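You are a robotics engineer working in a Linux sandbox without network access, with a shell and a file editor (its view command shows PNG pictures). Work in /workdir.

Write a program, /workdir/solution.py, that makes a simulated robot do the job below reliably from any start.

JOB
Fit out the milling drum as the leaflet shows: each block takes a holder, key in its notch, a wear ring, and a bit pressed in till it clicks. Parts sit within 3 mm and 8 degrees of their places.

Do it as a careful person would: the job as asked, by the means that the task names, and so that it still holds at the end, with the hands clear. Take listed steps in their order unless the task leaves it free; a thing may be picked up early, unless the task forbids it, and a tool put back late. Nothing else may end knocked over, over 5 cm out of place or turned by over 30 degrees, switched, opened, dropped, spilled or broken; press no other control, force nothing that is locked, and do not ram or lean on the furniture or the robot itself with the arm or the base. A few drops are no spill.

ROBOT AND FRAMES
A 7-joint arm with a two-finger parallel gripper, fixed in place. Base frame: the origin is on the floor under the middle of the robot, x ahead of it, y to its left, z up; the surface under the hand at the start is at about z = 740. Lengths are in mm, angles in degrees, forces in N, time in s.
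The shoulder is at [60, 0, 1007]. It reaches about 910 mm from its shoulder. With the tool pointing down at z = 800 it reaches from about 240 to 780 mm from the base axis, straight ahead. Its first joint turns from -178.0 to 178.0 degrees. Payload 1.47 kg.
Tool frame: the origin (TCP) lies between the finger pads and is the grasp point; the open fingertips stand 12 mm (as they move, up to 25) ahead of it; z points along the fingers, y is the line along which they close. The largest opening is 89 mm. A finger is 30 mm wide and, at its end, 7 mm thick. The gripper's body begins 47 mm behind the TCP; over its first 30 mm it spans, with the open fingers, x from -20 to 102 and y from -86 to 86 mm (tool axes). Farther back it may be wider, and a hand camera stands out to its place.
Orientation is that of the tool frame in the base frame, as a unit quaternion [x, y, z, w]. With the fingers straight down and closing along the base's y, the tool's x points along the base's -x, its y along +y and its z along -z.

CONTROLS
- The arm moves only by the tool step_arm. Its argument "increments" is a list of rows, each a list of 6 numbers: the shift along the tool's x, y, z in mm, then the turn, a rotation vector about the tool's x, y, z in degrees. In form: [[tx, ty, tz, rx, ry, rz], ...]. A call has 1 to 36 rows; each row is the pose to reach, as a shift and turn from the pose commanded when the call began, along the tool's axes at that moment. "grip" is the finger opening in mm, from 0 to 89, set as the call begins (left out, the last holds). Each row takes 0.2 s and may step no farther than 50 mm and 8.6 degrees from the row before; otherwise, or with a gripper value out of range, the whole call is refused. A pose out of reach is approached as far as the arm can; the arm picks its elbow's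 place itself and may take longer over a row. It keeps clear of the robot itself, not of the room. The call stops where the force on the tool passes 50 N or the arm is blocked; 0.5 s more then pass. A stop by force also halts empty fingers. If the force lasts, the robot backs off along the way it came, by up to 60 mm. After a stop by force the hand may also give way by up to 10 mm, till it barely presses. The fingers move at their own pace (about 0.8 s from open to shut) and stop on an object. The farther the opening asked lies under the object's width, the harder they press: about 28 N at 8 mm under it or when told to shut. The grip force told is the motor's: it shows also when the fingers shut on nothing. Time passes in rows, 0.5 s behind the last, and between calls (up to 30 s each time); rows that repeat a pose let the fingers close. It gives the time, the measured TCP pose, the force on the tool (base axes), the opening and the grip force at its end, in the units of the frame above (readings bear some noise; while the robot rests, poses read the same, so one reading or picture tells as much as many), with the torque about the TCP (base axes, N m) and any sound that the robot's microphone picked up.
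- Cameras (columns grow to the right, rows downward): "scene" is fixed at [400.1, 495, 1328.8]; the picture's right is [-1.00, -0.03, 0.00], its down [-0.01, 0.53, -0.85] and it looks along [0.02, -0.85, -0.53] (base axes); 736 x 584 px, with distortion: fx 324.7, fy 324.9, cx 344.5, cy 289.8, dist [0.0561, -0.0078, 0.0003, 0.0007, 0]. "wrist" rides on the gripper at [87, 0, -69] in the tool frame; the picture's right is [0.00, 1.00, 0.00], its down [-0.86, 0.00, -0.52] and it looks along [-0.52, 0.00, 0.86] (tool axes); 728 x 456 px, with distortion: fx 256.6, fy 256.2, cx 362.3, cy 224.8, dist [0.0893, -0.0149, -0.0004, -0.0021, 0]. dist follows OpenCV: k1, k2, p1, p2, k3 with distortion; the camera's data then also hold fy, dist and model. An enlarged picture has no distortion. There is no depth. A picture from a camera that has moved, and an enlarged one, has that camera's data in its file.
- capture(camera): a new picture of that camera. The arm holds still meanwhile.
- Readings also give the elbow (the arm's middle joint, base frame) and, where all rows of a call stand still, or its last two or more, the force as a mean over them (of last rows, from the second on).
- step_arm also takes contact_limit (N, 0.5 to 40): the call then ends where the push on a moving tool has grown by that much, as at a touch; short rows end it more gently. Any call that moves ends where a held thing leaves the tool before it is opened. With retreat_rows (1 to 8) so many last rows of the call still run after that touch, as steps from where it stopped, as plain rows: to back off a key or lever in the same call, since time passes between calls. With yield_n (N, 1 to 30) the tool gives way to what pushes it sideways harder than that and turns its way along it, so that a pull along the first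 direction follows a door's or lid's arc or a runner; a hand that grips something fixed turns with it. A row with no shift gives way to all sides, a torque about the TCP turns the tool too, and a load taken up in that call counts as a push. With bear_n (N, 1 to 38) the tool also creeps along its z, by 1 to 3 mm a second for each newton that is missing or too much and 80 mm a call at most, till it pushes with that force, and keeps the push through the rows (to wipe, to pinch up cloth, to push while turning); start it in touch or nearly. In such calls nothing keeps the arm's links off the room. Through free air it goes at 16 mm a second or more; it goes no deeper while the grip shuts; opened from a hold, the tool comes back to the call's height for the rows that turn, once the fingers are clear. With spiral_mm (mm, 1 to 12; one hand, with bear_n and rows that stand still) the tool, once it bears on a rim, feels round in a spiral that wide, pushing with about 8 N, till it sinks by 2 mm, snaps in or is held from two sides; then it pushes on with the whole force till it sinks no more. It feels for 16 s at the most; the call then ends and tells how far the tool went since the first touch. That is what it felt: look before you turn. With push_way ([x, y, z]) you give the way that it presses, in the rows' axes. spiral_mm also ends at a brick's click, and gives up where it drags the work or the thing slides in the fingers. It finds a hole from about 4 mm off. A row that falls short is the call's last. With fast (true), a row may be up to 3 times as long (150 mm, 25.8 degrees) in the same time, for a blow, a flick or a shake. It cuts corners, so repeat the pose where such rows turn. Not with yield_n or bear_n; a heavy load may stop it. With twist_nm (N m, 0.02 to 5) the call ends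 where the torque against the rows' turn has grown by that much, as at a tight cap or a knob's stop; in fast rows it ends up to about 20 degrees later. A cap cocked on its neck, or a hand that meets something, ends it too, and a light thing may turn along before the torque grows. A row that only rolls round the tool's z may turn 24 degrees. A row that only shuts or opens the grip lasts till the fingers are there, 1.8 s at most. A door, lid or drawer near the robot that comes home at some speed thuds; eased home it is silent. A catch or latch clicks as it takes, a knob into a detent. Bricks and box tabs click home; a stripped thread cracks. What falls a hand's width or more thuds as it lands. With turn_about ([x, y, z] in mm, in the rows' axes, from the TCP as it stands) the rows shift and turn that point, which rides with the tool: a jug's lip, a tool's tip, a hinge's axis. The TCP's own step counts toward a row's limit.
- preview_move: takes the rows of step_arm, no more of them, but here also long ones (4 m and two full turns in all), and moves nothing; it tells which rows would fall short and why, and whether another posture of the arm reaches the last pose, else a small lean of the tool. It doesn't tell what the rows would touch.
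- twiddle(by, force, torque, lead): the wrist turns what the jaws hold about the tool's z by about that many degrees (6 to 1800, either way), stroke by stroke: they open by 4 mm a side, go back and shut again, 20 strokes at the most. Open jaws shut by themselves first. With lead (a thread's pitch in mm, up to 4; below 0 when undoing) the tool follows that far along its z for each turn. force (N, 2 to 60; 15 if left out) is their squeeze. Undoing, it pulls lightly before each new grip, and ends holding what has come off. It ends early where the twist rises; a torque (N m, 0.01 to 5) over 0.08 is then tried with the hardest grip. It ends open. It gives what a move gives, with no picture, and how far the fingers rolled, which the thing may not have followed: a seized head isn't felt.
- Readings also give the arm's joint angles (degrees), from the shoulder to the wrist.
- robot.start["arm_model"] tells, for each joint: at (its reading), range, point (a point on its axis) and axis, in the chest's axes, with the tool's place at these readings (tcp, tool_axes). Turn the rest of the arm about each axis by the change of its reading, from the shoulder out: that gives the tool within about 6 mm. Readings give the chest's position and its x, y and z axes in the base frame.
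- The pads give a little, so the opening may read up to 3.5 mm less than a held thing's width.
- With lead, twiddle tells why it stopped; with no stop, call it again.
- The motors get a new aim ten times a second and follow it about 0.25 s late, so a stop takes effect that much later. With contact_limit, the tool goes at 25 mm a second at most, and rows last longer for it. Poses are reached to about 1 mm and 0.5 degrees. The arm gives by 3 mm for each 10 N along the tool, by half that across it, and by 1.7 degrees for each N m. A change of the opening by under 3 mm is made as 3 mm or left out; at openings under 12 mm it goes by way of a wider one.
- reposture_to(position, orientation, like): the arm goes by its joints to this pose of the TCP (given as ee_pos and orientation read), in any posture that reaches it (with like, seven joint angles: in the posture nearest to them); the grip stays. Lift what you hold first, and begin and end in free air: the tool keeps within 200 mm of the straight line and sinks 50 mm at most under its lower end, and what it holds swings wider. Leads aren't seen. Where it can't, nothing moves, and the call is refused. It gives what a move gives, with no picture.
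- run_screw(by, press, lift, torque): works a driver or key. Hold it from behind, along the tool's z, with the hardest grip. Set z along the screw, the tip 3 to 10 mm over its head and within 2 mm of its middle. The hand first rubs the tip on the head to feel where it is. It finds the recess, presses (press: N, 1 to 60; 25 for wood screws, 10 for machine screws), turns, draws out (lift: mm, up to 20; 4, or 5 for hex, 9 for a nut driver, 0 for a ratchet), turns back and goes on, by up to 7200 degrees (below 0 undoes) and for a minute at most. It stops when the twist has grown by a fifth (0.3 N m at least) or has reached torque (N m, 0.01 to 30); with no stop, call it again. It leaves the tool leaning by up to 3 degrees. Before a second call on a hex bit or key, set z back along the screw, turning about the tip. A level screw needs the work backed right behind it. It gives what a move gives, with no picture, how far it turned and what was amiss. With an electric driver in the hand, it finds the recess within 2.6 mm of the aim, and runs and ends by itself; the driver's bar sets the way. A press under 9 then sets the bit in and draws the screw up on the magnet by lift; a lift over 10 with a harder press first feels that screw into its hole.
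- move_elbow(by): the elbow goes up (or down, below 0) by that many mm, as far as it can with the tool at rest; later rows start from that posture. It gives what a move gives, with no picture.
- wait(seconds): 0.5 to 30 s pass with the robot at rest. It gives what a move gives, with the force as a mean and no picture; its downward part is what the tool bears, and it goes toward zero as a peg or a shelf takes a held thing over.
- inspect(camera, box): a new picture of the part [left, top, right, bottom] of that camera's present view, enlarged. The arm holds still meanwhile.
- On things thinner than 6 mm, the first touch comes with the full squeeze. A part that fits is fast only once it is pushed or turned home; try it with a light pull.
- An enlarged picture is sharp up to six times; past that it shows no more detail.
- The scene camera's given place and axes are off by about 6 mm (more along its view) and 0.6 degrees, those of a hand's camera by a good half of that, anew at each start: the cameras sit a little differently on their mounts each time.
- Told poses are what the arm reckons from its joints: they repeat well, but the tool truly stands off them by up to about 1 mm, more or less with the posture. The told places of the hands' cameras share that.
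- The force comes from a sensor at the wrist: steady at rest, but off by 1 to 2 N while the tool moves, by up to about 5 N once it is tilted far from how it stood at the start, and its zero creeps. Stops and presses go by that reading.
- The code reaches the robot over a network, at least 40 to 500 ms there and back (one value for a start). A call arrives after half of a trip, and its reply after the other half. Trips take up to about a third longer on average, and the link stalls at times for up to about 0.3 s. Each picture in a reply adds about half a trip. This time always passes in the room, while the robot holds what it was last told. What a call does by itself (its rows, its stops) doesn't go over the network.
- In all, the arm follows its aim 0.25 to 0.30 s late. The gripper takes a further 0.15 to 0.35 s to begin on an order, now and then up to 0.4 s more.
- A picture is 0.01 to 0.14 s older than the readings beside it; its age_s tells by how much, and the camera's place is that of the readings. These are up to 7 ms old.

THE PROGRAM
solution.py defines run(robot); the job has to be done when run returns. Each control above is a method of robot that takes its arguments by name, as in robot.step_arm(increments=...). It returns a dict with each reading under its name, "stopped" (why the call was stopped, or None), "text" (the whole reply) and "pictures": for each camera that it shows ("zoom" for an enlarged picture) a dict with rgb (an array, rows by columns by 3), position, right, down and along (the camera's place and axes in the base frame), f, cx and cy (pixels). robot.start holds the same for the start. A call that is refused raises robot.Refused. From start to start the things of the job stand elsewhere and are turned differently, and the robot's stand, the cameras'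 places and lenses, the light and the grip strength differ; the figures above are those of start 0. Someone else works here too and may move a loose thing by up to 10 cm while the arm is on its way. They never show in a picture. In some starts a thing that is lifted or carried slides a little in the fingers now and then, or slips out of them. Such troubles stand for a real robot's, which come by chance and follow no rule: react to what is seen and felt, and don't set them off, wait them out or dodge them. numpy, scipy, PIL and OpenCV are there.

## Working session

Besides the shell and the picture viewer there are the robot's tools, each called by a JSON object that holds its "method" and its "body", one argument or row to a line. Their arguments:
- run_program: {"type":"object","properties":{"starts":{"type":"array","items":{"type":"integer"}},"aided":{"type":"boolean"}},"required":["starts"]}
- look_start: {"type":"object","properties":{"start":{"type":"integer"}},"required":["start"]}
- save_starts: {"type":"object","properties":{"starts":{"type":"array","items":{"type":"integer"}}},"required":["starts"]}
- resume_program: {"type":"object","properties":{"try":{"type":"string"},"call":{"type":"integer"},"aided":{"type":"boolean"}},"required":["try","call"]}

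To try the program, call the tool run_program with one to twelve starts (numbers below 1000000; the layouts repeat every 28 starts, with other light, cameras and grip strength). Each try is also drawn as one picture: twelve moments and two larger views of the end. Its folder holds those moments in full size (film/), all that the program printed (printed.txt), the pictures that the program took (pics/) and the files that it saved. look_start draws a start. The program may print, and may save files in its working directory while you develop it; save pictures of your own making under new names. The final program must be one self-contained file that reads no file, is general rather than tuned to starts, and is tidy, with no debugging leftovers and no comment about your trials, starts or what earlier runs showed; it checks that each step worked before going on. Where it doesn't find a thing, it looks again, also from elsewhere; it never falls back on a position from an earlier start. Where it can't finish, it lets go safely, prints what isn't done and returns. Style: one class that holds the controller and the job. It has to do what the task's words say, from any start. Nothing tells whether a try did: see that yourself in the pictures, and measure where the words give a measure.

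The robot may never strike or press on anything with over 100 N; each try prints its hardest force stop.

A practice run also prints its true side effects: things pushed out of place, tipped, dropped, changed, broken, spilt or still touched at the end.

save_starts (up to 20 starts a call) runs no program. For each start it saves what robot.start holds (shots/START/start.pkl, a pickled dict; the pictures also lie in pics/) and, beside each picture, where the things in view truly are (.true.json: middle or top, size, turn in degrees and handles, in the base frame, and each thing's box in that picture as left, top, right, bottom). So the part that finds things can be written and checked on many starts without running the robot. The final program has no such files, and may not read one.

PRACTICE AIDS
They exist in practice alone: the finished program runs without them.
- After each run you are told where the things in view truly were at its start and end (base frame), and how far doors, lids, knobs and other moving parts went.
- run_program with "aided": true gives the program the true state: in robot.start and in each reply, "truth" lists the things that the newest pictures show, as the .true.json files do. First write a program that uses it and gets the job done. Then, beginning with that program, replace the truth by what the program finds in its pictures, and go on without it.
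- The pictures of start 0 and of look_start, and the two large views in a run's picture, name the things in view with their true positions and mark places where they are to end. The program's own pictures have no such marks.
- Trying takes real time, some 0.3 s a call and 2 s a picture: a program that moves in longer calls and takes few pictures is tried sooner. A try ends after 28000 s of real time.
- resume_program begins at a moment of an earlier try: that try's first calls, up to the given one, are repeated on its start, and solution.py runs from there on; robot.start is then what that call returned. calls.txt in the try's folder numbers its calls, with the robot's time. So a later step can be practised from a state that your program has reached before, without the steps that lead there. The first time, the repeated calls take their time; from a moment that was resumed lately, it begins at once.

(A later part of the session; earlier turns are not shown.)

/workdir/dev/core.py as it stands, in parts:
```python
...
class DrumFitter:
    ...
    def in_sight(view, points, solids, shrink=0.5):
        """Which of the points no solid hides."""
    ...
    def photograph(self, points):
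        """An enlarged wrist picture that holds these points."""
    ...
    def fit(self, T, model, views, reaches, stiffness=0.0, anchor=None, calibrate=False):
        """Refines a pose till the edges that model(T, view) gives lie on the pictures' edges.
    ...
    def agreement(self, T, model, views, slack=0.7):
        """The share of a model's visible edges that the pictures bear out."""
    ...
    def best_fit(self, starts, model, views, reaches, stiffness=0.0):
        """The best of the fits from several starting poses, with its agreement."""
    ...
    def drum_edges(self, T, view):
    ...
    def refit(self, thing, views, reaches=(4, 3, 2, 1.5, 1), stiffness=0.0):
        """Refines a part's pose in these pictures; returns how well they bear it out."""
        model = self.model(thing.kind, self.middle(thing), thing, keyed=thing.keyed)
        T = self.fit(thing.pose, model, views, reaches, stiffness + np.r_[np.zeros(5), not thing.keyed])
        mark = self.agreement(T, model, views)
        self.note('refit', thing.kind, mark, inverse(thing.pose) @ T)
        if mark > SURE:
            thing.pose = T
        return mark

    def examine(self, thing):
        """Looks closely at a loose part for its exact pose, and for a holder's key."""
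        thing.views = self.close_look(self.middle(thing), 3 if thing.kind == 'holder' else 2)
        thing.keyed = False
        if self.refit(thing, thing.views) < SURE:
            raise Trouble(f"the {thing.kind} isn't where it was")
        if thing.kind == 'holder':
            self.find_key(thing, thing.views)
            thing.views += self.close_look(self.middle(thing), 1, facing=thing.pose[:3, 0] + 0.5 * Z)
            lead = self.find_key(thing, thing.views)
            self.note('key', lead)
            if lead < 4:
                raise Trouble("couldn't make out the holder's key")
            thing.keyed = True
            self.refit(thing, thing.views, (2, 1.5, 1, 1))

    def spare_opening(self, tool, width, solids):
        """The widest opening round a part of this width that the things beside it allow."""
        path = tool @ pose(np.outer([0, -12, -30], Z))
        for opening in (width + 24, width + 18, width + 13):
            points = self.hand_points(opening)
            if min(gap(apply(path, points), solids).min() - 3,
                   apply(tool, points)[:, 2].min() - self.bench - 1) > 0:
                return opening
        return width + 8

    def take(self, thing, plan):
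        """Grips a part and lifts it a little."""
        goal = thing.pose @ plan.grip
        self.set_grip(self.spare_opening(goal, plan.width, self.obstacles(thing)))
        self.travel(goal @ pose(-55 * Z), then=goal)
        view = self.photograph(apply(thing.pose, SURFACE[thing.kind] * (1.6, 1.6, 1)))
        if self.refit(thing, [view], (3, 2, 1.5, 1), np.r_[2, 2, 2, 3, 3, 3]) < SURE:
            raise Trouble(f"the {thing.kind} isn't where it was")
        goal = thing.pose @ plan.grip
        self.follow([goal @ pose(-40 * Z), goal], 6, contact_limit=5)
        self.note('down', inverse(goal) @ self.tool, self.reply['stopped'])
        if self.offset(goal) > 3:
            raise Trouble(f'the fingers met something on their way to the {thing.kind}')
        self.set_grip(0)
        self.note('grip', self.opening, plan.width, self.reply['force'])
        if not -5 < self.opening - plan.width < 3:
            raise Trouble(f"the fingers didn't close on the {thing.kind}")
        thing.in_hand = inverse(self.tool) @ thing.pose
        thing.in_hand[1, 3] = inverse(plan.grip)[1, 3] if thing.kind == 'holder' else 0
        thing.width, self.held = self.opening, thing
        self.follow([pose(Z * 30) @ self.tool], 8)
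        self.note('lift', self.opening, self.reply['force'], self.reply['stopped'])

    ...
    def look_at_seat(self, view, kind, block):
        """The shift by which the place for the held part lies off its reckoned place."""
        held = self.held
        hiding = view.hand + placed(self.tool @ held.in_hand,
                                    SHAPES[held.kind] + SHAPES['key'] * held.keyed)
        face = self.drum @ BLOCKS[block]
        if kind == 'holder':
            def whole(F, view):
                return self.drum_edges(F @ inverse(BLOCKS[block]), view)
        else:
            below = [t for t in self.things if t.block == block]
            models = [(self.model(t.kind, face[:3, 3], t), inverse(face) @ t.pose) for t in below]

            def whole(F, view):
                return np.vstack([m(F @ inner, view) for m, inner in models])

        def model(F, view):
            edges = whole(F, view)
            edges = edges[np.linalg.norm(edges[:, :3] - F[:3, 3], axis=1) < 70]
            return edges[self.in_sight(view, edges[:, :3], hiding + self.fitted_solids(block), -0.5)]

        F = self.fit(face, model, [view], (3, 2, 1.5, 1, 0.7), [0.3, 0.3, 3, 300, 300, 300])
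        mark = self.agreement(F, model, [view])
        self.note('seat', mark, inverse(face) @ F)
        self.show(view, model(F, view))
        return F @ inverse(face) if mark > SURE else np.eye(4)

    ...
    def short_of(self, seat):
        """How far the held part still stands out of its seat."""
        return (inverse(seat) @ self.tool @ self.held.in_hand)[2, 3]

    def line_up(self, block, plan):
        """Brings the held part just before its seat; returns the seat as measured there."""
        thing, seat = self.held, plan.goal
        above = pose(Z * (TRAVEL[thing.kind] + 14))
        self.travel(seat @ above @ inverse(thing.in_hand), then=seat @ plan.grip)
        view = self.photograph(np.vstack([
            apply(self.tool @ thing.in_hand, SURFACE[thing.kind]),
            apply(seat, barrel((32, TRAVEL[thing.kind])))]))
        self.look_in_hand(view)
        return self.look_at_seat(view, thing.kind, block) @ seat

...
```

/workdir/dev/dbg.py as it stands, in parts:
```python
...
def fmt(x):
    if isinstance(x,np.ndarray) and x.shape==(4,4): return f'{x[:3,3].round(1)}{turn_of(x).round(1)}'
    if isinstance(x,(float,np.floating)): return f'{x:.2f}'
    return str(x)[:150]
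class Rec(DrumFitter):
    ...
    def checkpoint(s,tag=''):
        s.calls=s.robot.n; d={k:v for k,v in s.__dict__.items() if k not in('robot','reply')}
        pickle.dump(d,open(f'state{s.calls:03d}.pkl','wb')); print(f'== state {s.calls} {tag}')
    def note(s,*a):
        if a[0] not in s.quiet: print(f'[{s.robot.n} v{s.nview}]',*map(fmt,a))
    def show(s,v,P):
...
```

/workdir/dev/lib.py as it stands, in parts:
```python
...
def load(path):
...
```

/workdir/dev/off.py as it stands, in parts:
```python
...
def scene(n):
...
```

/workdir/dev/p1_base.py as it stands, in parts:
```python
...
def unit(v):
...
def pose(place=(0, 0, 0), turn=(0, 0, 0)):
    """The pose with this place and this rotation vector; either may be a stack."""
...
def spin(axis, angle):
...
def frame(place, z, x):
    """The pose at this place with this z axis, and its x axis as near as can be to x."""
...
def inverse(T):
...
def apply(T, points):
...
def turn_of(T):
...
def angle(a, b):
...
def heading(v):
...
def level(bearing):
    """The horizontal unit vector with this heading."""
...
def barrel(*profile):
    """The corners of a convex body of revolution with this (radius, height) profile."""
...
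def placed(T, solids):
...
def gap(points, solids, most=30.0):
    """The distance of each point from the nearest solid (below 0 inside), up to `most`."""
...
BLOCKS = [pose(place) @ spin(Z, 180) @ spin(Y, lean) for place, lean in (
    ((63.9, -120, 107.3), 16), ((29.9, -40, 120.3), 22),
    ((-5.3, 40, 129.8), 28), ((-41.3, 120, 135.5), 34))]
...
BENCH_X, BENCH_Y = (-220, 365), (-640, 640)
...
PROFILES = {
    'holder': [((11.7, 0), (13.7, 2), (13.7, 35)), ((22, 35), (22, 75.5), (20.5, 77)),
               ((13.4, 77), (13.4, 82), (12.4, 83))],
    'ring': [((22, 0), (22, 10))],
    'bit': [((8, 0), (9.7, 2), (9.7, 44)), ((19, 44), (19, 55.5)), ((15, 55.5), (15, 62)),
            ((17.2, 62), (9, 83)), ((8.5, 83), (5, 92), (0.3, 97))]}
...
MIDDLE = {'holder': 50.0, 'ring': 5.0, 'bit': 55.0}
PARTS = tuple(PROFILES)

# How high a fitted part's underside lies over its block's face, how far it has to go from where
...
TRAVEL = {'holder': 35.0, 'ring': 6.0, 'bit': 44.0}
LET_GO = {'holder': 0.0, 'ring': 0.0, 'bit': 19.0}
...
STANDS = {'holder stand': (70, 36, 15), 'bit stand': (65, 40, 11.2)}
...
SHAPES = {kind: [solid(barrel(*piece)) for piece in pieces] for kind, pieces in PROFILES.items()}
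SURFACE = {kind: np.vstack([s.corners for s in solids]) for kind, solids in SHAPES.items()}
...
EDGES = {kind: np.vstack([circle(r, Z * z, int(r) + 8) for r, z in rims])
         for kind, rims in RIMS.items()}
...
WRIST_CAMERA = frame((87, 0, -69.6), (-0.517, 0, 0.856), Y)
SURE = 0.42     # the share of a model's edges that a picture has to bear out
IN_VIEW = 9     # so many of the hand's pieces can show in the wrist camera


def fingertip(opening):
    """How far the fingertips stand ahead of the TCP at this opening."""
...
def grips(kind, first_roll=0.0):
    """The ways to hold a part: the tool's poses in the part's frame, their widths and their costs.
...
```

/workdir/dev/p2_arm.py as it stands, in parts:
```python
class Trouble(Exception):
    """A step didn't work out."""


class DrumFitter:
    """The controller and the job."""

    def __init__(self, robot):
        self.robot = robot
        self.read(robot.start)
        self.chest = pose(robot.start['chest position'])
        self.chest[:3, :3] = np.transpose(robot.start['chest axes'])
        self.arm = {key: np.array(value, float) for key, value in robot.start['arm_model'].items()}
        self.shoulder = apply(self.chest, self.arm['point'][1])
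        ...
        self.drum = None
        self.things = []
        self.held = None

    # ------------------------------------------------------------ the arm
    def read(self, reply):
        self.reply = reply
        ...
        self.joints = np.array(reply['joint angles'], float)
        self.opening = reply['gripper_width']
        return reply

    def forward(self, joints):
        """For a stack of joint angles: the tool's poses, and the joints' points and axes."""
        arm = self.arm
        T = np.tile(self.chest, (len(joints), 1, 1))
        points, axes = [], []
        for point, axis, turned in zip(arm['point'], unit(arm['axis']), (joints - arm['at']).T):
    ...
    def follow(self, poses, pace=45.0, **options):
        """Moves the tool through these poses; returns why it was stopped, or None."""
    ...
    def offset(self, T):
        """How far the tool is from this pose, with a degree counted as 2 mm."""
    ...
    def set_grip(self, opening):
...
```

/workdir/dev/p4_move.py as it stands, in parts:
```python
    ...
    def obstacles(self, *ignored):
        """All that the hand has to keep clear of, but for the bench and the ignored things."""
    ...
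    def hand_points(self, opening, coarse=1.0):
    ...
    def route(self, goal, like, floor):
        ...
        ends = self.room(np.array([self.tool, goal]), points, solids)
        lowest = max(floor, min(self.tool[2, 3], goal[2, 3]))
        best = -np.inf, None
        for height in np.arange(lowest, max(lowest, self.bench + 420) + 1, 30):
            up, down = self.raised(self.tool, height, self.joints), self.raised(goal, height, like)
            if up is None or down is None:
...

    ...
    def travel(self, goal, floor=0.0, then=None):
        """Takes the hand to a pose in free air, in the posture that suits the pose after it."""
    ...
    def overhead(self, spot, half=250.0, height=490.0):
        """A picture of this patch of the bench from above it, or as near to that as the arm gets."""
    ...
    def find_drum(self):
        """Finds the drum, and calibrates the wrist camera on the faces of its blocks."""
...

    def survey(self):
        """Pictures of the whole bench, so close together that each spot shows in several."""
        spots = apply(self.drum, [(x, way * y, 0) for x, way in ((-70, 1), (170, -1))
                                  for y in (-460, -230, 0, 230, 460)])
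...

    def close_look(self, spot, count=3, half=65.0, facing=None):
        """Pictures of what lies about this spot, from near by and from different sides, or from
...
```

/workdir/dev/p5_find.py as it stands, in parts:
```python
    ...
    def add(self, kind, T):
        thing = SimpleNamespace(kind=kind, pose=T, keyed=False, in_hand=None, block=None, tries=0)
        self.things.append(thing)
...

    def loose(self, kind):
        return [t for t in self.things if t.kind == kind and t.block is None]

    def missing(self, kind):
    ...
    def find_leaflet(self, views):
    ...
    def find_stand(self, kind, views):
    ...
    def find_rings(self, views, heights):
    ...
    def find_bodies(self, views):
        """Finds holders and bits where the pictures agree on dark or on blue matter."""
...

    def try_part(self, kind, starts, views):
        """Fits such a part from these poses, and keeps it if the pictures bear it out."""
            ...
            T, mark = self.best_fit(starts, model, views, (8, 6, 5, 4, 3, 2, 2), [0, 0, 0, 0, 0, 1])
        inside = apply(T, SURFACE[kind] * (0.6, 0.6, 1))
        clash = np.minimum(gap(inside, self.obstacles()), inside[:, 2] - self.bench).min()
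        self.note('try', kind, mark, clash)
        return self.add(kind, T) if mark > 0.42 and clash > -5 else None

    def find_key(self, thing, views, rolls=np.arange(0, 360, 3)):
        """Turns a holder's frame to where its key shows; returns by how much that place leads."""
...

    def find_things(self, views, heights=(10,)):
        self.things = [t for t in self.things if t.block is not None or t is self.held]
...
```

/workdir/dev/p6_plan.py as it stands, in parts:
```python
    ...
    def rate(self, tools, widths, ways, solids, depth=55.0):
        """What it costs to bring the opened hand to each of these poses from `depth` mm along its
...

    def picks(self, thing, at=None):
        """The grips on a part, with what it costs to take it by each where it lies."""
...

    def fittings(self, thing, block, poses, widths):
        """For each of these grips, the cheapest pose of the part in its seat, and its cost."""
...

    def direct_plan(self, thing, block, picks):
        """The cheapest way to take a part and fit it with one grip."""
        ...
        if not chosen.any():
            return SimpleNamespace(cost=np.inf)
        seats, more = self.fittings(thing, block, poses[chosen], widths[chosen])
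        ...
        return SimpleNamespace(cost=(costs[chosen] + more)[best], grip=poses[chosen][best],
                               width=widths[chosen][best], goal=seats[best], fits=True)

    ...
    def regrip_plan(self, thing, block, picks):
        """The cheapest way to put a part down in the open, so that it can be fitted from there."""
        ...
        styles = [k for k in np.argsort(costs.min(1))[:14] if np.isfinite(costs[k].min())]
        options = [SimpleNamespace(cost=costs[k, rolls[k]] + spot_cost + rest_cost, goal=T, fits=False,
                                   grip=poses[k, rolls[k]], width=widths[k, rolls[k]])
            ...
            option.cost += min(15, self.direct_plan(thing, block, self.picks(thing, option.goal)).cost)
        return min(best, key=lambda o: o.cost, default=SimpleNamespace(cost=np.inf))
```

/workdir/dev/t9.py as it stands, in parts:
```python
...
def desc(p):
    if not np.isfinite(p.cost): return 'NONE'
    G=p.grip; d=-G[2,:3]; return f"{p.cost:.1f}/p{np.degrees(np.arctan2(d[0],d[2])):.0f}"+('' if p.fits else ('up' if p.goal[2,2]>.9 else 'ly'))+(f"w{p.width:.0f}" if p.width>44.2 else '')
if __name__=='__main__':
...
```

```bash
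cd /workdir/dev
python3 - <<'E'
s=open('p1_base.py').read()
s=s.replace("SURE = 0.42     # the share of a model's edges that a picture has to bear out\n","""SURE = 0.42     # the share of a model's edges that a picture has to bear out
GOOD = 0.56     # from this share on, no other pose is tried
""")
open('p1_base.py','w').write(s)

s=open('p2_arm.py').read()
s=s.replace("""        self.robot = robot
        self.read(robot.start)
""","""        self.robot = robot
        self.held = None                # the part in the fingers
        self.sounds = []
        self.read(robot.start)
""")
s=s.replace("""        self.things = []
        self.held = None
""","""        self.things = []
        self.misgrips = []              # tool poses at which a grip went wrong
""")
s=s.replace("""        self.opening = reply['gripper_width']
        return reply
""","""        self.opening = reply['gripper_width']
        self.sounds.append(str(reply.get('heard', '')))
        if self.held is not None and self.opening < 6:
            thing, self.held = self.held, None
            thing.pose = self.tool @ thing.in_hand
            raise Lost(f'the {thing.kind} slipped out of the fingers', thing)
        return reply
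""")
s=s.replace('''    """A step didn't work out."""
''','''    """A step didn't work out."""


class Lost(Trouble):
    """A step didn't work out, and a part has to be looked for again."""

    def __init__(self, why, thing):
        super().__init__(why)
        self.thing = thing
''')
open('p2_arm.py','w').write(s)

s=open('p4_move.py').read()
s=s.replace("""        lowest = max(floor, min(self.tool[2, 3], goal[2, 3]))
""","""        lowest = max(floor, min(self.tool[2, 3], goal[2, 3]))
        if self.held is None and self.offset(goal) > 120:
            lowest = max(lowest, self.bench + 140)
""")
s=s.replace('''    def survey(self):
        """Pictures of the whole bench, so close together that each spot shows in several."""
        spots''','''    def survey(self, near=None):
        """Pictures of the bench or a patch of it, so close that each spot shows in several."""
        if near is not None:
            x, y, _ = apply(inverse(self.drum), near)
            spots = [(np.clip(x + a, -130, 260), y + b, 0)
                     for a, b in ((-90, -110), (90, -110), (90, 110), (-90, 110))]
            return [self.overhead(spot, 230, 440) for spot in apply(self.drum, spots)]
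        spots''')
open('p4_move.py','w').write(s)

s=open('p5_find.py').read()
s=s.replace("keyed=False, in_hand=None, block=None, tries=0)","keyed=False, examined=False, block=None)")
s=s.replace('''    def loose(self, kind):
        return [t for t in self.things if t.kind == kind and t.block is None]
''','''    def forget(self, *things):
        self.things = [t for t in self.things if not any(t is other for other in things)]

    def loose(self, *kinds):
        return [t for t in self.things if t.kind in kinds and t.block is None]
''')
s=s.replace('''        inside = apply(T, SURFACE[kind] * (0.6, 0.6, 1))
''','''        if 0.25 < mark < GOOD:
            T, mark = self.second_thoughts(kind, T, model, views)
        inside = apply(T, SURFACE[kind] * (0.6, 0.6, 1))
''').replace("mark > 0.42 and","mark > SURE and")
s=s.replace('''    def try_part(self''','''    def second_thoughts(self, kind, T, model, views):
        """The best fit of a part in about this place, be it shifted, reversed or standing."""
        if kind == 'ring':
            starts = [T @ pose(Z * z, way * tilt) for z in (-5, 0, 5)
                      for way, tilt in [(Z, 0)] + list(product(level(np.arange(0, 360, 60)), [18]))]
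        else:
            spot = apply(T, Z * MIDDLE[kind])
            starts = [frame(spot + shift - MIDDLE[kind] * way, way, (0.3, 0.7, 0.1))
                      for way in (T[:3, 2], -T[:3, 2], Z, -Z)
                      for shift in 8 * np.vstack([0 * Z, np.eye(3), -np.eye(3)])]
        return self.best_fit(starts, model, views, (6, 4, 4, 3, 2, 2), [0, 0, 0, 0, 0, 1])

    def try_part(self''')
a=s.index('    def find_things(')
s=s[:a]+'''    def find_things(self, views):
        """Adds those things to the known ones that are missing and that the pictures show."""
        if not self.loose('leaflet'):
            self.find_leaflet(views)
        for kind in STANDS:
            if not self.loose(kind):
                self.find_stand(kind, views)
        if self.missing('holder') or self.missing('bit'):
            self.find_bodies(views)
        self.find_rings(views, (10, 20, 46, 50))
'''
open('p5_find.py','w').write(s)

s=open('p6_plan.py').read()
a=s.index('    def picks('); b=s.index('    def fittings(')
s=s[:a]+'''    def covered(self, thing, ignored=()):
        """Whether another loose part lies on this one."""
        others = [s for t in self.loose(*PARTS) if not any(t is o for o in (thing, *ignored))
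                  for s in placed(t.pose, SHAPES[t.kind])]
        body = apply(thing.pose, np.vstack([SURFACE[thing.kind], EDGES[thing.kind][:, :3]]))
        return gap(body + np.multiply.outer([8, 16, 28], Z)[:, None], others).min() < -3

    def picks(self, thing, at=None, ignored=()):
        """The grips on a part, with what it costs to take it by each where it lies."""
        T = thing.pose if at is None else at
        poses, widths, costs = grips(thing.kind, heading(T[2, :3]) if abs(T[2, 2]) < 0.9 else 0)
        if at is None and self.covered(thing, ignored):
            return poses, widths, costs + np.inf
        tools = T @ poses
        for failed in self.misgrips:
            alike = ((np.linalg.norm(tools[..., :3, 3] - failed[:3, 3], axis=-1) < 15)
                     & (angle(tools[..., :3, 2], failed[:3, 2]) < 20)
                     & (np.abs(tools[..., :3, 1] @ failed[:3, 1]) > 0.93))
            costs = costs + 3 * alike
        costs = costs + self.rate(tools, widths, -tools[..., :3, 2], self.obstacles(thing, *ignored))
        return poses, widths, costs + 1.5 * np.abs(tools[..., 2, 1])

'''+s[b:]
s=s.replace("return SimpleNamespace(cost=np.inf)","return NO_PLAN").replace("default=SimpleNamespace(cost=np.inf)","default=NO_PLAN")
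s=s.replace("goal=seats[best], fits=True)","goal=seats[best], thing=thing, act='fit')").replace("goal=T, fits=False,","goal=T, thing=thing, act='shift',")
s+='''
    def put_down_plan(self):
        """The cheapest way to be rid of the held part, as it now sits in the fingers."""
        thing = self.held
        thing.pose = self.tool @ thing.in_hand
        grip = inverse(thing.in_hand)[None, None]
        return self.regrip_plan(thing, None, (grip, np.full((1, 1), self.opening), np.zeros((1, 1))))

    def clearing_plan(self, thing):
        """A plan that takes a loose part away from one that it keeps the fingers from."""
        def distance(other):
            return gap(apply(thing.pose, SURFACE[thing.kind]), placed(other.pose, SHAPES[other.kind]), 90).min()

        near = sorted((t for t in self.loose(*PARTS) if t is not thing and distance(t) < 80), key=distance)
        if near and (self.covered(thing) or np.isfinite(self.picks(thing, ignored=near)[2]).any()):
            for other in near:
                plan = self.regrip_plan(other, None, self.picks(other))
                if np.isfinite(plan.cost):
                    return plan
        return NO_PLAN

    def choose(self, kind, block):
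        """The next thing to do so that this block gets a part of this kind."""
        parts = sorted(self.loose(kind), key=lambda t: (
            not t.examined, np.linalg.norm(t.pose[:3, 3] - self.seat(kind, block)[:3, 3])))
        picks, plans = [], []
        for thing in parts:
            picks.append(self.picks(thing))
            plans.append(self.direct_plan(thing, block, picks[-1]))
            if plans[-1].cost < 2.5 + thing.examined:
                return plans[-1]
        best = min(plans, key=lambda plan: plan.cost - plan.thing.examined if plan.thing else np.inf)
        if best.cost > 7:
            plans = [self.regrip_plan(thing, block, p) for thing, p in zip(parts, picks)]
            best = min([best] + plans, key=lambda plan: plan.cost + 2 * (plan.act == 'shift'))
        for planner, thing in product((self.clearing_plan, self.drag_plan), parts):
            if best.cost == np.inf:
                best = planner(thing)
        if best.cost == np.inf:
            raise Lost(f'found no way to take a {kind}', parts[0])
        return best

    def drag_plan(self, thing):
        """A plan that draws a ring or a lying part out of a tight spot under the shut fingers."""
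        T, kind = thing.pose, thing.kind
        if self.covered(thing) or (abs(T[2, 2]) < 0.9) == (kind == 'ring'):
            return NO_PLAN
        solids = self.obstacles(thing)
        top = apply(T, Z * MIDDLE[kind] * (0.92 if kind == 'bit' else 1)) + Z * CROWN[kind]
        out = unit((top - self.shoulder) * (1, 1, 0))
        tools = np.array([frame(top, np.tan(np.radians(lean)) * out - Z, level(bearing))
                          for lean in (-20, 0, 15, 30) for bearing in range(0, 360, 30)])
        tools = tools @ pose(-Z * fingertip(0))
        base = self.rate(pose(Z * 6) @ tools, 0, Z, solids) + angle(tools[:, :3, 2], -Z) / 15
        bearings = np.arange(0, 360, 20) if kind == 'ring' else heading(T[:3, 2]) + np.array(
            [0, 180, 25, -25, 155, -155])
        body = apply(T, np.vstack([SURFACE[kind], EDGES[kind][:, :3]]))
        options = []
        for way, length in product(level(bearings), (35, 60)):
            room = gap(body + np.linspace(0, length, 8)[:, None, None] * way, solids, 40).min(1)
            inside = apply(inverse(self.drum), top + way * length)[0] > BENCH_X[0] + 45
            if inside and room.min() > min(room[0], 0) - 1:
                options.append((length / 60 - room[-1] / 8, way * length))
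        best = NO_PLAN
        for cost, shift in sorted(options, key=lambda option: option[0])[:5]:
            costs = base + self.rate(pose(shift + Z * 6) @ tools, 0, Z, solids)
            cost += costs.min() + min(12, self.picks(thing, pose(shift) @ T)[2].min())
            if cost < best.cost:
                best = SimpleNamespace(cost=cost, thing=thing, act='drag', shift=shift,
                                       grip=inverse(T) @ tools[costs.argmin()])
        return best
'''
open('p6_plan.py','w').write(s)
s=open('p1_base.py').read()
s=s.replace("PARTS = tuple(PROFILES)\n","CROWN = {'holder': 22.0, 'ring': 5.0, 'bit': 19.0}     # a lying part's top, over its middle\nPARTS = tuple(PROFILES)\n")
s=s.replace("SURE = 0.42 ","NO_PLAN = SimpleNamespace(cost=np.inf, thing=None, act=None)\nSURE = 0.42 ")
open('p1_base.py','w').write(s)
E
cat > p7_hand.py <<'E'

    # ------------------------------------------------------------ looking at one part

    @staticmethod
    def middle(thing):
        return apply(thing.pose, Z * MIDDLE[thing.kind])

    def refit(self, thing, views, reaches=(4, 3, 2, 1.5, 1), stiffness=0.0):
        """Refines a part's pose in these pictures; returns how well they bear it out."""
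        model = self.model(thing.kind, self.middle(thing), thing, keyed=thing.keyed)
        T = self.fit(thing.pose, model, views, reaches, stiffness + np.r_[np.zeros(5), not thing.keyed])
        mark = self.agreement(T, model, views)
        self.note('refit', thing.kind, mark, inverse(thing.pose) @ T)
        if mark > SURE:
            thing.pose = T
        return mark

    def examine(self, thing):
        """Looks closely at a loose part for its exact pose, and for a holder's key."""
        views = self.close_look(self.middle(thing), 3 if thing.kind == 'holder' else 2)
        thing.keyed = False
        if self.refit(thing, views) < GOOD:
            model = self.model(thing.kind, self.middle(thing), thing)
            T, mark = self.second_thoughts(thing.kind, thing.pose, model, views)
            self.note('second thoughts', mark, inverse(thing.pose) @ T)
            if mark < SURE:
                raise Lost(f"the {thing.kind} isn't where it was", thing)
            thing.pose = T
        if thing.kind == 'holder':
            for _ in range(3):
                self.find_key(thing, views)
                guess = thing.pose[:3, 0]
                views += self.close_look(self.middle(thing), 1, facing=guess + 0.5 * Z)
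                if self.refit(thing, views[-1:], (1,), 1e3) < SURE - 0.1:
                    raise Lost("the holder isn't where it was", thing)
                lead = self.find_key(thing, views)
                self.note('key', lead, angle(guess, thing.pose[:3, 0]))
                if lead > 5 and angle(guess, thing.pose[:3, 0]) < 45:
                    break
            else:
                raise Lost("couldn't make out the holder's key", thing)
            thing.keyed = True
            self.refit(thing, views, (2, 1.5, 1, 1))
        thing.examined = True

    def look_in_hand(self, view):
        """Measures how the part sits in the fingers; returns how far it has slid or turned."""
        thing = self.held
        T = self.tool @ thing.in_hand
        start = frame(apply(T, Z * MIDDLE[thing.kind]), T[:3, 2], np.cross(self.tool[:3, 1], T[:3, 2]))
        inner = inverse(start) @ T
        whole = self.model(thing.kind, start[:3, 3], thing, keyed=thing.keyed)

        def model(F, view):
            return whole(F @ inner, view)

        reaches, stiffness = (3, 2, 1.5, 1, 0.7, 0.7), [0.1, 0.3, 0.1, 3, 0.05, 0.3]
        F, mark = self.best_fit(start @ pose(np.outer((0, -5, 5), Z)), model, [view], reaches, stiffness)
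        if mark < GOOD + 0.05:
            starts = [start @ pose((x, 0, z), Y * pitch) for x, z, pitch in product(
                (-7, 0, 7), (-18, -12, -6, 0, 6), (-30, -20, -10, 0, 10, 20, 30))]
            F, mark = max((F, mark), self.best_fit(starts, model, [view], (4,) + reaches, stiffness),
                          key=lambda found: found[1])
        slide = inverse(start) @ F
        self.note('in hand', mark, slide)
        self.show(view, model(F, view))
        if mark < SURE:
            raise Trouble(f"couldn't make out the {thing.kind} in the fingers")
        thing.in_hand = inverse(self.tool) @ F @ inner
        return max(np.linalg.norm(slide[:3, 3]), np.linalg.norm(turn_of(slide)))

    def look_at_seat(self, view, block):
        """The shift by which the place for the held part lies off its reckoned place."""
        held, face = self.held, self.drum @ BLOCKS[block]
        hiding = placed(self.tool @ held.in_hand, SHAPES[held.kind] + SHAPES['key'] * held.keyed) + [
            s for t in self.things if t.block not in (None, block) for s in placed(t.pose, SHAPES[t.kind])]
        below = [(self.model(t.kind, face[:3, 3], t), inverse(face) @ t.pose)
                 for t in self.things if t.block == block]

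        def model(F, view):
            edges = np.vstack([whole(F @ inner, view) for whole, inner in below]
                              or [self.drum_edges(F @ inverse(BLOCKS[block]), view)])
            edges = edges[np.linalg.norm(edges[:, :3] - F[:3, 3], axis=1) < 70]
            return edges[self.in_sight(view, edges[:, :3], hiding, -0.5)]

        F = self.fit(face, model, [view], (3, 2, 1.5, 1, 0.7), [0.5, 0.5, 3, 300, 300, 300])
        mark = self.agreement(F, model, [view])
        self.note('seat', mark, inverse(face) @ F)
        self.show(view, model(F, view))
        return F @ inverse(face) if mark > SURE else np.eye(4)

    def show(self, *a):
        pass

    # ------------------------------------------------------------ taking and putting down

    def spare_opening(self, tool, width, solids):
        """The widest opening round a part of this width that the things beside it allow."""
        path = tool @ pose(np.outer([0, -12, -30], Z))
        for opening in (width + 24, width + 18, width + 13):
            points = self.hand_points(opening)
            if min(gap(apply(path, points), solids).min() - 3,
                   apply(tool, points)[:, 2].min() - self.bench - 1) > 0:
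                return opening
        return width + 8

    def approach(self, plan, way):
        """Takes the hand to 55 mm short of the plan's grip, and returns that grip's present pose."""
        thing = plan.thing
        goal = thing.pose @ plan.grip
        self.travel(pose(55 * way) @ goal, then=goal)
        view = self.photograph(apply(thing.pose, SURFACE[thing.kind] * (1.6, 1.6, 1)))
        if self.refit(thing, [view], (3, 2, 1.5, 1), np.r_[2, 2, 2, 3, 3, 3]) < SURE:
            self.misgrips.append(goal)
            raise Lost(f"the {thing.kind} isn't where it was", thing)
        return thing.pose @ plan.grip

    def take(self, plan):
        """Grips a part and lifts it a little."""
        thing = plan.thing
        goal = thing.pose @ plan.grip
        opening = self.spare_opening(goal, plan.width, self.obstacles(thing))
        self.set_grip(opening)
        goal = self.approach(plan, -goal[:3, 2])
        self.follow([goal @ pose(-40 * Z), goal], 5, contact_limit=4)
        self.note('down', inverse(goal) @ self.tool, self.reply['stopped'])
        arrived = self.offset(goal) < 2.5
        if arrived:
            self.set_grip(0)
            self.note('grip', self.opening, plan.width, self.reply['force'])
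        if not arrived or not -5.5 < self.opening - plan.width < 3:
            self.misgrips.append(goal)
            self.set_grip(opening)
            self.follow([goal @ pose(-55 * Z)], 8)
            raise Lost(f"the fingers didn't get hold of the {thing.kind}", thing)
        thing.in_hand = inverse(self.tool) @ thing.pose
        thing.in_hand[1, 3] += (inverse(plan.grip) - thing.in_hand)[1] @ (0, 0, MIDDLE[thing.kind], 1)
        thing.examined, self.held = False, thing
        self.follow([pose(Z * 30) @ self.tool], 6)
        self.note('lift', self.opening, self.reply['force'], self.reply['stopped'])

    def let_go(self, way):
        """Opens the fingers and draws the hand back."""
        thing, self.held = self.held, None
        thing.pose = self.tool @ thing.in_hand
        self.set_grip(self.spare_opening(self.tool, self.opening + 2, self.obstacles(thing)))
        self.follow([pose(way * 55) @ self.tool], 10)

    def view_of_held(self, *more):
        thing = self.held
        return self.photograph(np.vstack([apply(self.tool @ thing.in_hand, (
            SURFACE[thing.kind] * (1.3, 1.3, 1.15) - 8 * Z)), *more]))

    def lower(self, goal):
        """Lowers the held part till it rests on something, and leaves it there."""
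        self.follow([goal], 2, contact_limit=3)
        self.note('lowered', inverse(goal) @ self.tool, self.reply['stopped'])
        self.let_go(-self.tool[:3, 2])

    def put_down(self, plan):
        """Puts the held part down on the bench."""
        thing = self.held
        self.travel(pose(Z * 30) @ plan.goal @ inverse(thing.in_hand), then=plan.goal @ plan.grip)
        self.look_in_hand(self.view_of_held())
        goal = plan.goal @ inverse(thing.in_hand)
        self.follow([pose(Z * 12) @ goal], 10)
        self.lower(pose(Z * -4) @ goal)

    def drag(self, plan):
        """Draws a part over the bench under the shut fingers."""
        self.set_grip(0)
        goal = self.approach(plan, Z)
        self.follow([pose(Z * 20) @ goal], 10)
        self.follow([pose(Z * -3) @ goal], 2, contact_limit=3)
        self.note('touch', inverse(goal) @ self.tool, self.reply['stopped'])
        start = self.tool
        self.follow([pose(plan.shift) @ start], 3, bear_n=7, push_way=(-start[2, :3]).tolist())
        self.note('dragged', inverse(start) @ self.tool, self.reply['force'], self.reply['stopped'])
        plan.thing.pose = pose((self.tool - start)[:3, 3] * (1, 1, 0)) @ plan.thing.pose
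        plan.thing.examined = False
        self.follow([pose(Z * 8) @ self.tool, pose(Z * 55) @ self.tool], 8)

    # ------------------------------------------------------------ fitting

    def held_at(self, seat, height, roll=0.0):
        """The tool pose that has the held part this far out of its seat."""
        return seat @ pose(Z * height, Z * roll) @ inverse(self.held.in_hand)

    def short_of(self, seat):
        """How far the held part still stands out of its seat."""
        return (inverse(seat) @ self.tool @ self.held.in_hand)[2, 3]

    def line_up(self, seat, block):
        """Brings the held part just before its seat; returns the seat as measured there."""
        thing, hover = self.held, TRAVEL[self.held.kind] + 14
        for _ in range(3):
            self.travel(self.held_at(seat, hover), then=self.held_at(seat, LET_GO[thing.kind]))
            view = self.view_of_held(apply(seat, barrel((32, TRAVEL[thing.kind]))))
            if self.look_in_hand(view) < 3.5:
                return self.look_at_seat(view, block) @ seat
            seats, costs = self.fittings(thing, block, inverse(thing.in_hand)[None],
                                         np.array([self.opening]))
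            if costs[0] == np.inf:
                break
            seat = seats[0]
        raise Trouble(f'the {thing.kind} slid too far in the fingers')

    def slide_in(self, seat):
        """Slides the held part into its seat by feel; returns whether it got there."""
        kind = self.held.kind
        entry, end = TRAVEL[kind], LET_GO[kind] - (1 if kind == 'bit' else 3)
        home = LET_GO[kind] + (5 if kind == 'bit' else 1.5)
        self.follow([self.held_at(seat, entry + 4)], 5)
        self.follow([self.held_at(seat, end)], 1.5, contact_limit=8)
        self.note('in', inverse(seat) @ self.tool @ self.held.in_hand, self.reply['force'])
        if self.short_of(seat) > entry - 3.5 and self.reply['stopped']:
            way = -seat[:3, 2] @ self.tool[:3, :3]
            self.read(self.robot.step_arm(increments=[[0.0] * 6], bear_n=8, spiral_mm=4,
                                          push_way=way.tolist()))
            self.note('spiral', inverse(seat) @ self.tool @ self.held.in_hand, self.reply['text'][:140])
            seat = pose(apply(seat, (inverse(seat) @ self.tool @ self.held.in_hand)[:3, 3] * (1, 1, 0))
                        - seat[:3, 3]) @ seat
        if home < self.short_of(seat) < entry - 3.5:
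            self.follow([self.held_at(seat, end)], 1.5, contact_limit=12, yield_n=2)
            self.note('on', inverse(seat) @ self.tool @ self.held.in_hand, self.reply['force'])
        if kind == 'holder' and 8 < self.short_of(seat) < 16:
            rest = self.short_of(seat)
            for roll in np.outer(np.arange(3, 19, 3), (1, -1)).ravel():
                self.follow([self.held_at(seat, rest + 2, roll)], 2)
                self.follow([self.held_at(seat, end, roll)], 1.5, contact_limit=6)
                self.note('key', roll, self.short_of(seat))
                if self.short_of(seat) < rest - 3:
                    self.follow([self.held_at(seat, end, roll)], 1.5, contact_limit=10, yield_n=2)
                    break
        return self.short_of(seat) < home

    def fit_held(self, plan, block):
        """Puts the held part into its seat and lets go of it."""
        thing = self.held
        for _ in range(3):
            seat = self.line_up(plan.goal, block)
            try:
                if self.slide_in(seat):
                    break
                self.follow([pose(seat[:3, 2] * (TRAVEL[thing.kind] + 14 - self.short_of(seat)))
                             @ self.tool], 5)
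            except Lost:
                self.set_grip(50)
                self.follow([pose(seat[:3, 2] * 55) @ self.tool], 10)
                raise
        else:
            raise Trouble(f"the {thing.kind} wouldn't go into its seat")
        self.let_go(seat[:3, 2])
        thing.block, thing.home = block, thing.kind != 'bit'
        view = self.photograph(apply(thing.pose, SURFACE[thing.kind] * (1.5, 1.5, 1)))
        if self.refit(thing, [view], (3, 2, 1.5, 1), np.r_[1, 1, 2, 1, 1, 1]) < SURE:
            self.check_fitted([thing], self.close_look(self.middle(thing), 2))
        elif thing.home:
            thing.pose = plan.goal

    def press(self, thing):
        """Pushes a bit home with the shut fingertips, till it clicks."""
        seat = self.seat('bit', thing.block)
        leans = np.array([0, -12, 12, -24, 24])[:, None]
        tools = (seat @ pose(Z * 97) @ spin(Z, np.arange(0, 360, 30)) @ spin(Y, 180 + leans)
                 @ pose(-Z * fingertip(0)))
        costs = self.rate(tools, 0, seat[:3, 2], self.obstacles(thing), 45) + np.abs(leans) / 8
        goal = tools.reshape(-1, 4, 4)[costs.argmin()]
        self.travel(pose(seat[:3, 2] * 45) @ goal, then=goal)
        self.set_grip(0)
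        self.sounds.clear()
        for limit in ({'contact_limit': 22}, {'contact_limit': 38}, {}):
            self.follow([pose(seat[:3, 2] * -15) @ goal], 1.8, **limit)
            short = (self.tool - goal)[:3, 3] @ seat[:3, 2]
            self.note('press', short, self.sounds, self.reply['force'])
            clicked = any(word in ' '.join(self.sounds) for word in ('snap', 'click'))
            if clicked or short < -4:
                break
        self.follow([pose(seat[:3, 2] * 45) @ goal], 10)
        thing.home = clicked or abs(short) < 2
        if thing.home:
            thing.pose = seat
        else:
            self.check_fitted([thing], self.close_look(self.middle(thing), 2))
E
cat > p8_job.py <<'E'

    # ------------------------------------------------------------ the job

    def fitted(self, kind, block):
        return next((t for t in self.things if t.kind == kind and t.block == block), None)

    def done(self, kind, block):
        thing = self.fitted(kind, block)
        return thing is not None and thing.home

    def check_fitted(self, things, views):
        """Makes sure that these parts sit in their seats; one that doesn't counts as loose again."""
        for thing in things:
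            seat = self.seat(thing.kind, thing.block)
            model = self.model(thing.kind, self.middle(thing), thing)
            T = self.fit(thing.pose, model, views, (3, 2, 1.5, 1), [0.5, 0.5, 0.5, 1, 1, 1])
            mark = self.agreement(T, model, views)
            if mark < SURE:
                T, mark = self.second_thoughts(thing.kind, thing.pose, model, views)
            x, y, z = apply(inverse(seat) @ T, Z * MIDDLE[thing.kind]) - Z * MIDDLE[thing.kind]
            self.note('check', thing.kind, thing.block, mark, np.round([x, y, z], 1), angle(T[:3, 2], seat[:3, 2]))
            if mark < SURE - 0.1:
                thing.block = None
                raise Lost(f"the {thing.kind} isn't in its seat", thing)
            in_line = np.hypot(x, y) < 3.5 and angle(T[:3, 2], seat[:3, 2]) < 6
            if in_line and z < 3:
                continue
            thing.pose, thing.home = T, False
            if not (thing.kind == 'bit' and in_line):
                thing.block = None
            raise Trouble(f"the {thing.kind} doesn't sit right")

    def check_stage(self, kind):
        """Looks over the fitted parts of one kind, two blocks at a time."""
        for pair in ((3, 2), (1, 0)):
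            things = [self.fitted(kind, block) for block in pair if self.done(kind, block)]
            if things:
                spot = np.mean([self.middle(thing) for thing in things], axis=0)
                self.check_fitted(things, self.close_look(spot, 2, 95))

    def look_round(self, near=None):
        """Looks for the parts that are missing: first about this spot, then all over the bench."""
        if near is not None:
            self.find_things(self.survey(near))
        if near is None or any(self.missing(kind) for kind in PARTS):
            views = self.survey()
            self.forget(*self.loose(*SHAPES))
            self.find_things(views)
        self.note('found', [self.missing(kind) for kind in PARTS])

    def advance(self, kind, block):
        """Takes the next step towards this block's part of this kind."""
        if self.fitted(kind, block):
            return self.press(self.fitted(kind, block))
        if not self.loose(kind):
            self.look_round()
            raise Trouble(f'had to look for a {kind}')
        plan = self.choose(kind, block)
        if not plan.thing.examined:
            return self.examine(plan.thing)
        self.note('plan', plan)
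        if plan.act == 'drag':
            return self.drag(plan)
        self.take(plan)
        return self.fit_held(plan, block) if plan.act == 'fit' else self.put_down(plan)

    def free_hand(self):
        """Puts down whatever the fingers hold: in the open if it can, or else where it is."""
        thing = self.held
        plan = self.put_down_plan()
        if plan.cost < np.inf:
            goal = plan.goal @ plan.grip
            try:
                self.travel(pose(Z * 45) @ goal, then=goal)
            except Lost:
                raise
            except Trouble as trouble:
                print(f'Putting the {thing.kind} down right here: {trouble}.')
        self.lower(pose(Z * (self.bench - 10 - self.tool[2, 3])) @ self.tool)

    def recover(self, trouble):
        """Gets back to an empty hand and to known places for all things."""
        for _ in range(3):
            print(f'Setback: {trouble}.')
            try:
                if isinstance(trouble, Lost):
                    spot = self.middle(trouble.thing)
                    self.forget(trouble.thing)
                    self.look_round(spot)
                elif self.held is not None:
                    self.free_hand()
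                return
            except Trouble as further:
                trouble = further

    def do_stage(self, kind):
        """Gives a part of this kind to each block that has the parts before it."""
        before = PARTS[:PARTS.index(kind)]
        setbacks = np.zeros(len(BLOCKS))
        for _ in range(70):
            blocks = [block for block in range(len(BLOCKS)) if not self.done(kind, block)
                      and all(self.done(k, block) for k in before) and setbacks[block] < 6]
            try:
                if not blocks:
                    return self.check_stage(kind)
                block = min(blocks, key=lambda b: setbacks[b] // 3)
                self.checkpoint(f'{kind} {block}')
                self.advance(kind, block)
            except Trouble as trouble:
                setbacks[blocks and block] += 1
                self.recover(trouble)

    def checkpoint(self, *a):
        pass

    def work(self):
        if self.drum is None:
            views = self.find_drum()
            self.find_things(self.survey() + views[1:])
            self.note('found', [self.missing(kind) for kind in PARTS])
        for kind in PARTS:
            self.do_stage(kind)
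        undone = [f'the {kind} of block {block + 1}' for kind in PARTS
                  for block in range(len(BLOCKS)) if not self.done(kind, block)]
        print('Not done: ' + ', '.join(undone) + '.' if undone else 'The drum is fitted out.')
E
./build.sh; python3 - <<'E'
s=open('dbg.py').read()
s=s.replace("""    return str(x)[:150]""","""    if isinstance(x,SimpleNamespace):
        d=-x.grip[2,:3]; t=x.thing
        return f"{x.act} {t.kind} at {t.pose[:3,3].round()} tilt {angle(t.pose[:3,2],Z):.0f} cost {x.cost:.1f} pitch {np.degrees(np.arctan2(d[0],d[2])):.0f} "+(f"w{x.width:.0f} goal {x.goal[:3,3].round()} {x.goal[2,2]:.1f}" if x.act!='drag' else f"{x.shift.round()}")
    return str(x)[:60]""")
s=s.replace("print(f'== state {s.calls} {tag}')","s.log(f'== state {s.calls} {tag} t={s.reply[\"t\"]:.0f}')")
s=s.replace("""        if a[0] not in s.quiet: print(f'[{s.robot.n} v{s.nview}]',*map(fmt,a))""","""        s.log(f'[{s.robot.n} v{s.nview}]',*map(fmt,a))
    def log(s,*a):
        with open('log.txt','a') as f: print(*a,file=f)
    def recover(s,t):
        s.log(f'[{s.robot.n} v{s.nview}] !!!',t); super().recover(t)
    def read(s,r):
        if r.get('heard') and hasattr(s,'drum'): s.log(f'[{s.robot.n}] heard',r['heard'])
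        if r.get('stopped') and 'as much as was asked' not in r['stopped']: s.log(f'[{s.robot.n}] STOP',r['stopped'][:110])
        return super().read(r)""")
open('dbg.py','w').write(s)
E
cat > ../solution.py <<'E'
import sys; sys.path.insert(0,'/workdir/dev')
from dbg import *
def run(robot):
    Rec(robot).work()
E
sed -i "s/('' if p.fits else/('' if p.act=='fit' else/" t9.py; python3 - <<'E'
from off import *
from dbg import fmt
for n,kind,k in ((0,'bit',0),(9,'bit',1),(15,'ring',0),(15,'ring',3),(3,'ring',0),(9,'ring',3),(13,'ring',3),(20,'ring',3),(27,'ring',3),(12,'ring',3)):
    J=scene(n); J.things=pickle.load(open(f'cache/k{n}.pkl','rb'))
    for t in J.things: t.examined=False
    t=J.loose(kind)[k]; t0=time.time(); a=J.clearing_plan(t); b=J.drag_plan(t)
    print(n,kind,k,J.covered(t),[fmt(p) if p.thing else None for p in (a,b)],round(time.time()-t0))
E
```

```text
0 bit 0 False [None, 'drag bit at [ 309. -561.  758.] tilt 89 cost -1.1 pitch -89 [-24.  55.   0.]'] 3
9 bit 1 False [None, 'drag bit at [ 361. -495.  759.] tilt 90 cost 2.3 pitch 90 [-31.  16.   0.]'] 3
15 ring 0 False [None, 'drag ring at [ 480. -350.  739.] tilt 0 cost -2.6 pitch -0 [-35.   0.   0.]'] 2
15 ring 3 False [None, 'drag ring at [ 635. -494.  739.] tilt 0 cost 11.3 pitch -28 [ 46. -39.   0.]'] 1
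3 ring 0 False [None, 'drag ring at [ 639. -382.  739.] tilt 0 cost 8.0 pitch -0 [-33.  12.   0.]'] 1
9 ring 3 False [None, None] 2
13 ring 3 False ['shift bit at [795. 127. 759.] tilt 89 cost 6.1 pitch -120 w38 goal [ 736. -133.  759.] 0.0', 'drag ring at [803. 214. 740.] tilt 1 cost 0.4 pitch -15 [-27.  22.   0.]'] 2
20 ring 3 True ['shift bit at [ 476. -196.  748.] tilt 76 cost 6.2 pitch 90 w38 goal [ 508. -257.  758.] 0.0', None] 1
27 ring 3 False [None, None] 2
12 ring 3 True ['shift bit at [ 419. -425.  782.] tilt 102 cost 3.8 pitch 90 w38 goal [ 455. -565.  759.] 0.0', None] 2
```

```bash
cd /workdir; cat solution.py; ls; ls dev; wc -l dev/p*.py
```

```text
import sys; sys.path.insert(0,'/workdir/dev')
from dbg import *
def run(robot):
    Rec(robot).work()
dev
pics
runs
shots
solution.py
start0
view
__pycache__
build.sh
cache
core.py
dbg.py
fit0.py
fit15.py
fitdrum.py
fitparts.py
grid.py
lib.py
m.py
mont.py
off.py
p1_base.py
p2_arm.py
p3_cam.py
p4_move.py
p5_find.py
p6_plan.py
p7_hand.py
p8_job.py
t1.py
t10.py
t11.py
t2.py
t3.py
t4.py
t5.py
t6.py
t7.py
t8.py
t9.py
tri.py
x15.npy
x_drum.npy
  303 dev/p1_base.py
  139 dev/p2_arm.py
  180 dev/p3_cam.py
  208 dev/p4_move.py
  301 dev/p5_find.py
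  204 dev/p6_plan.py
  284 dev/p7_hand.py
  125 dev/p8_job.py
 1744 total
```

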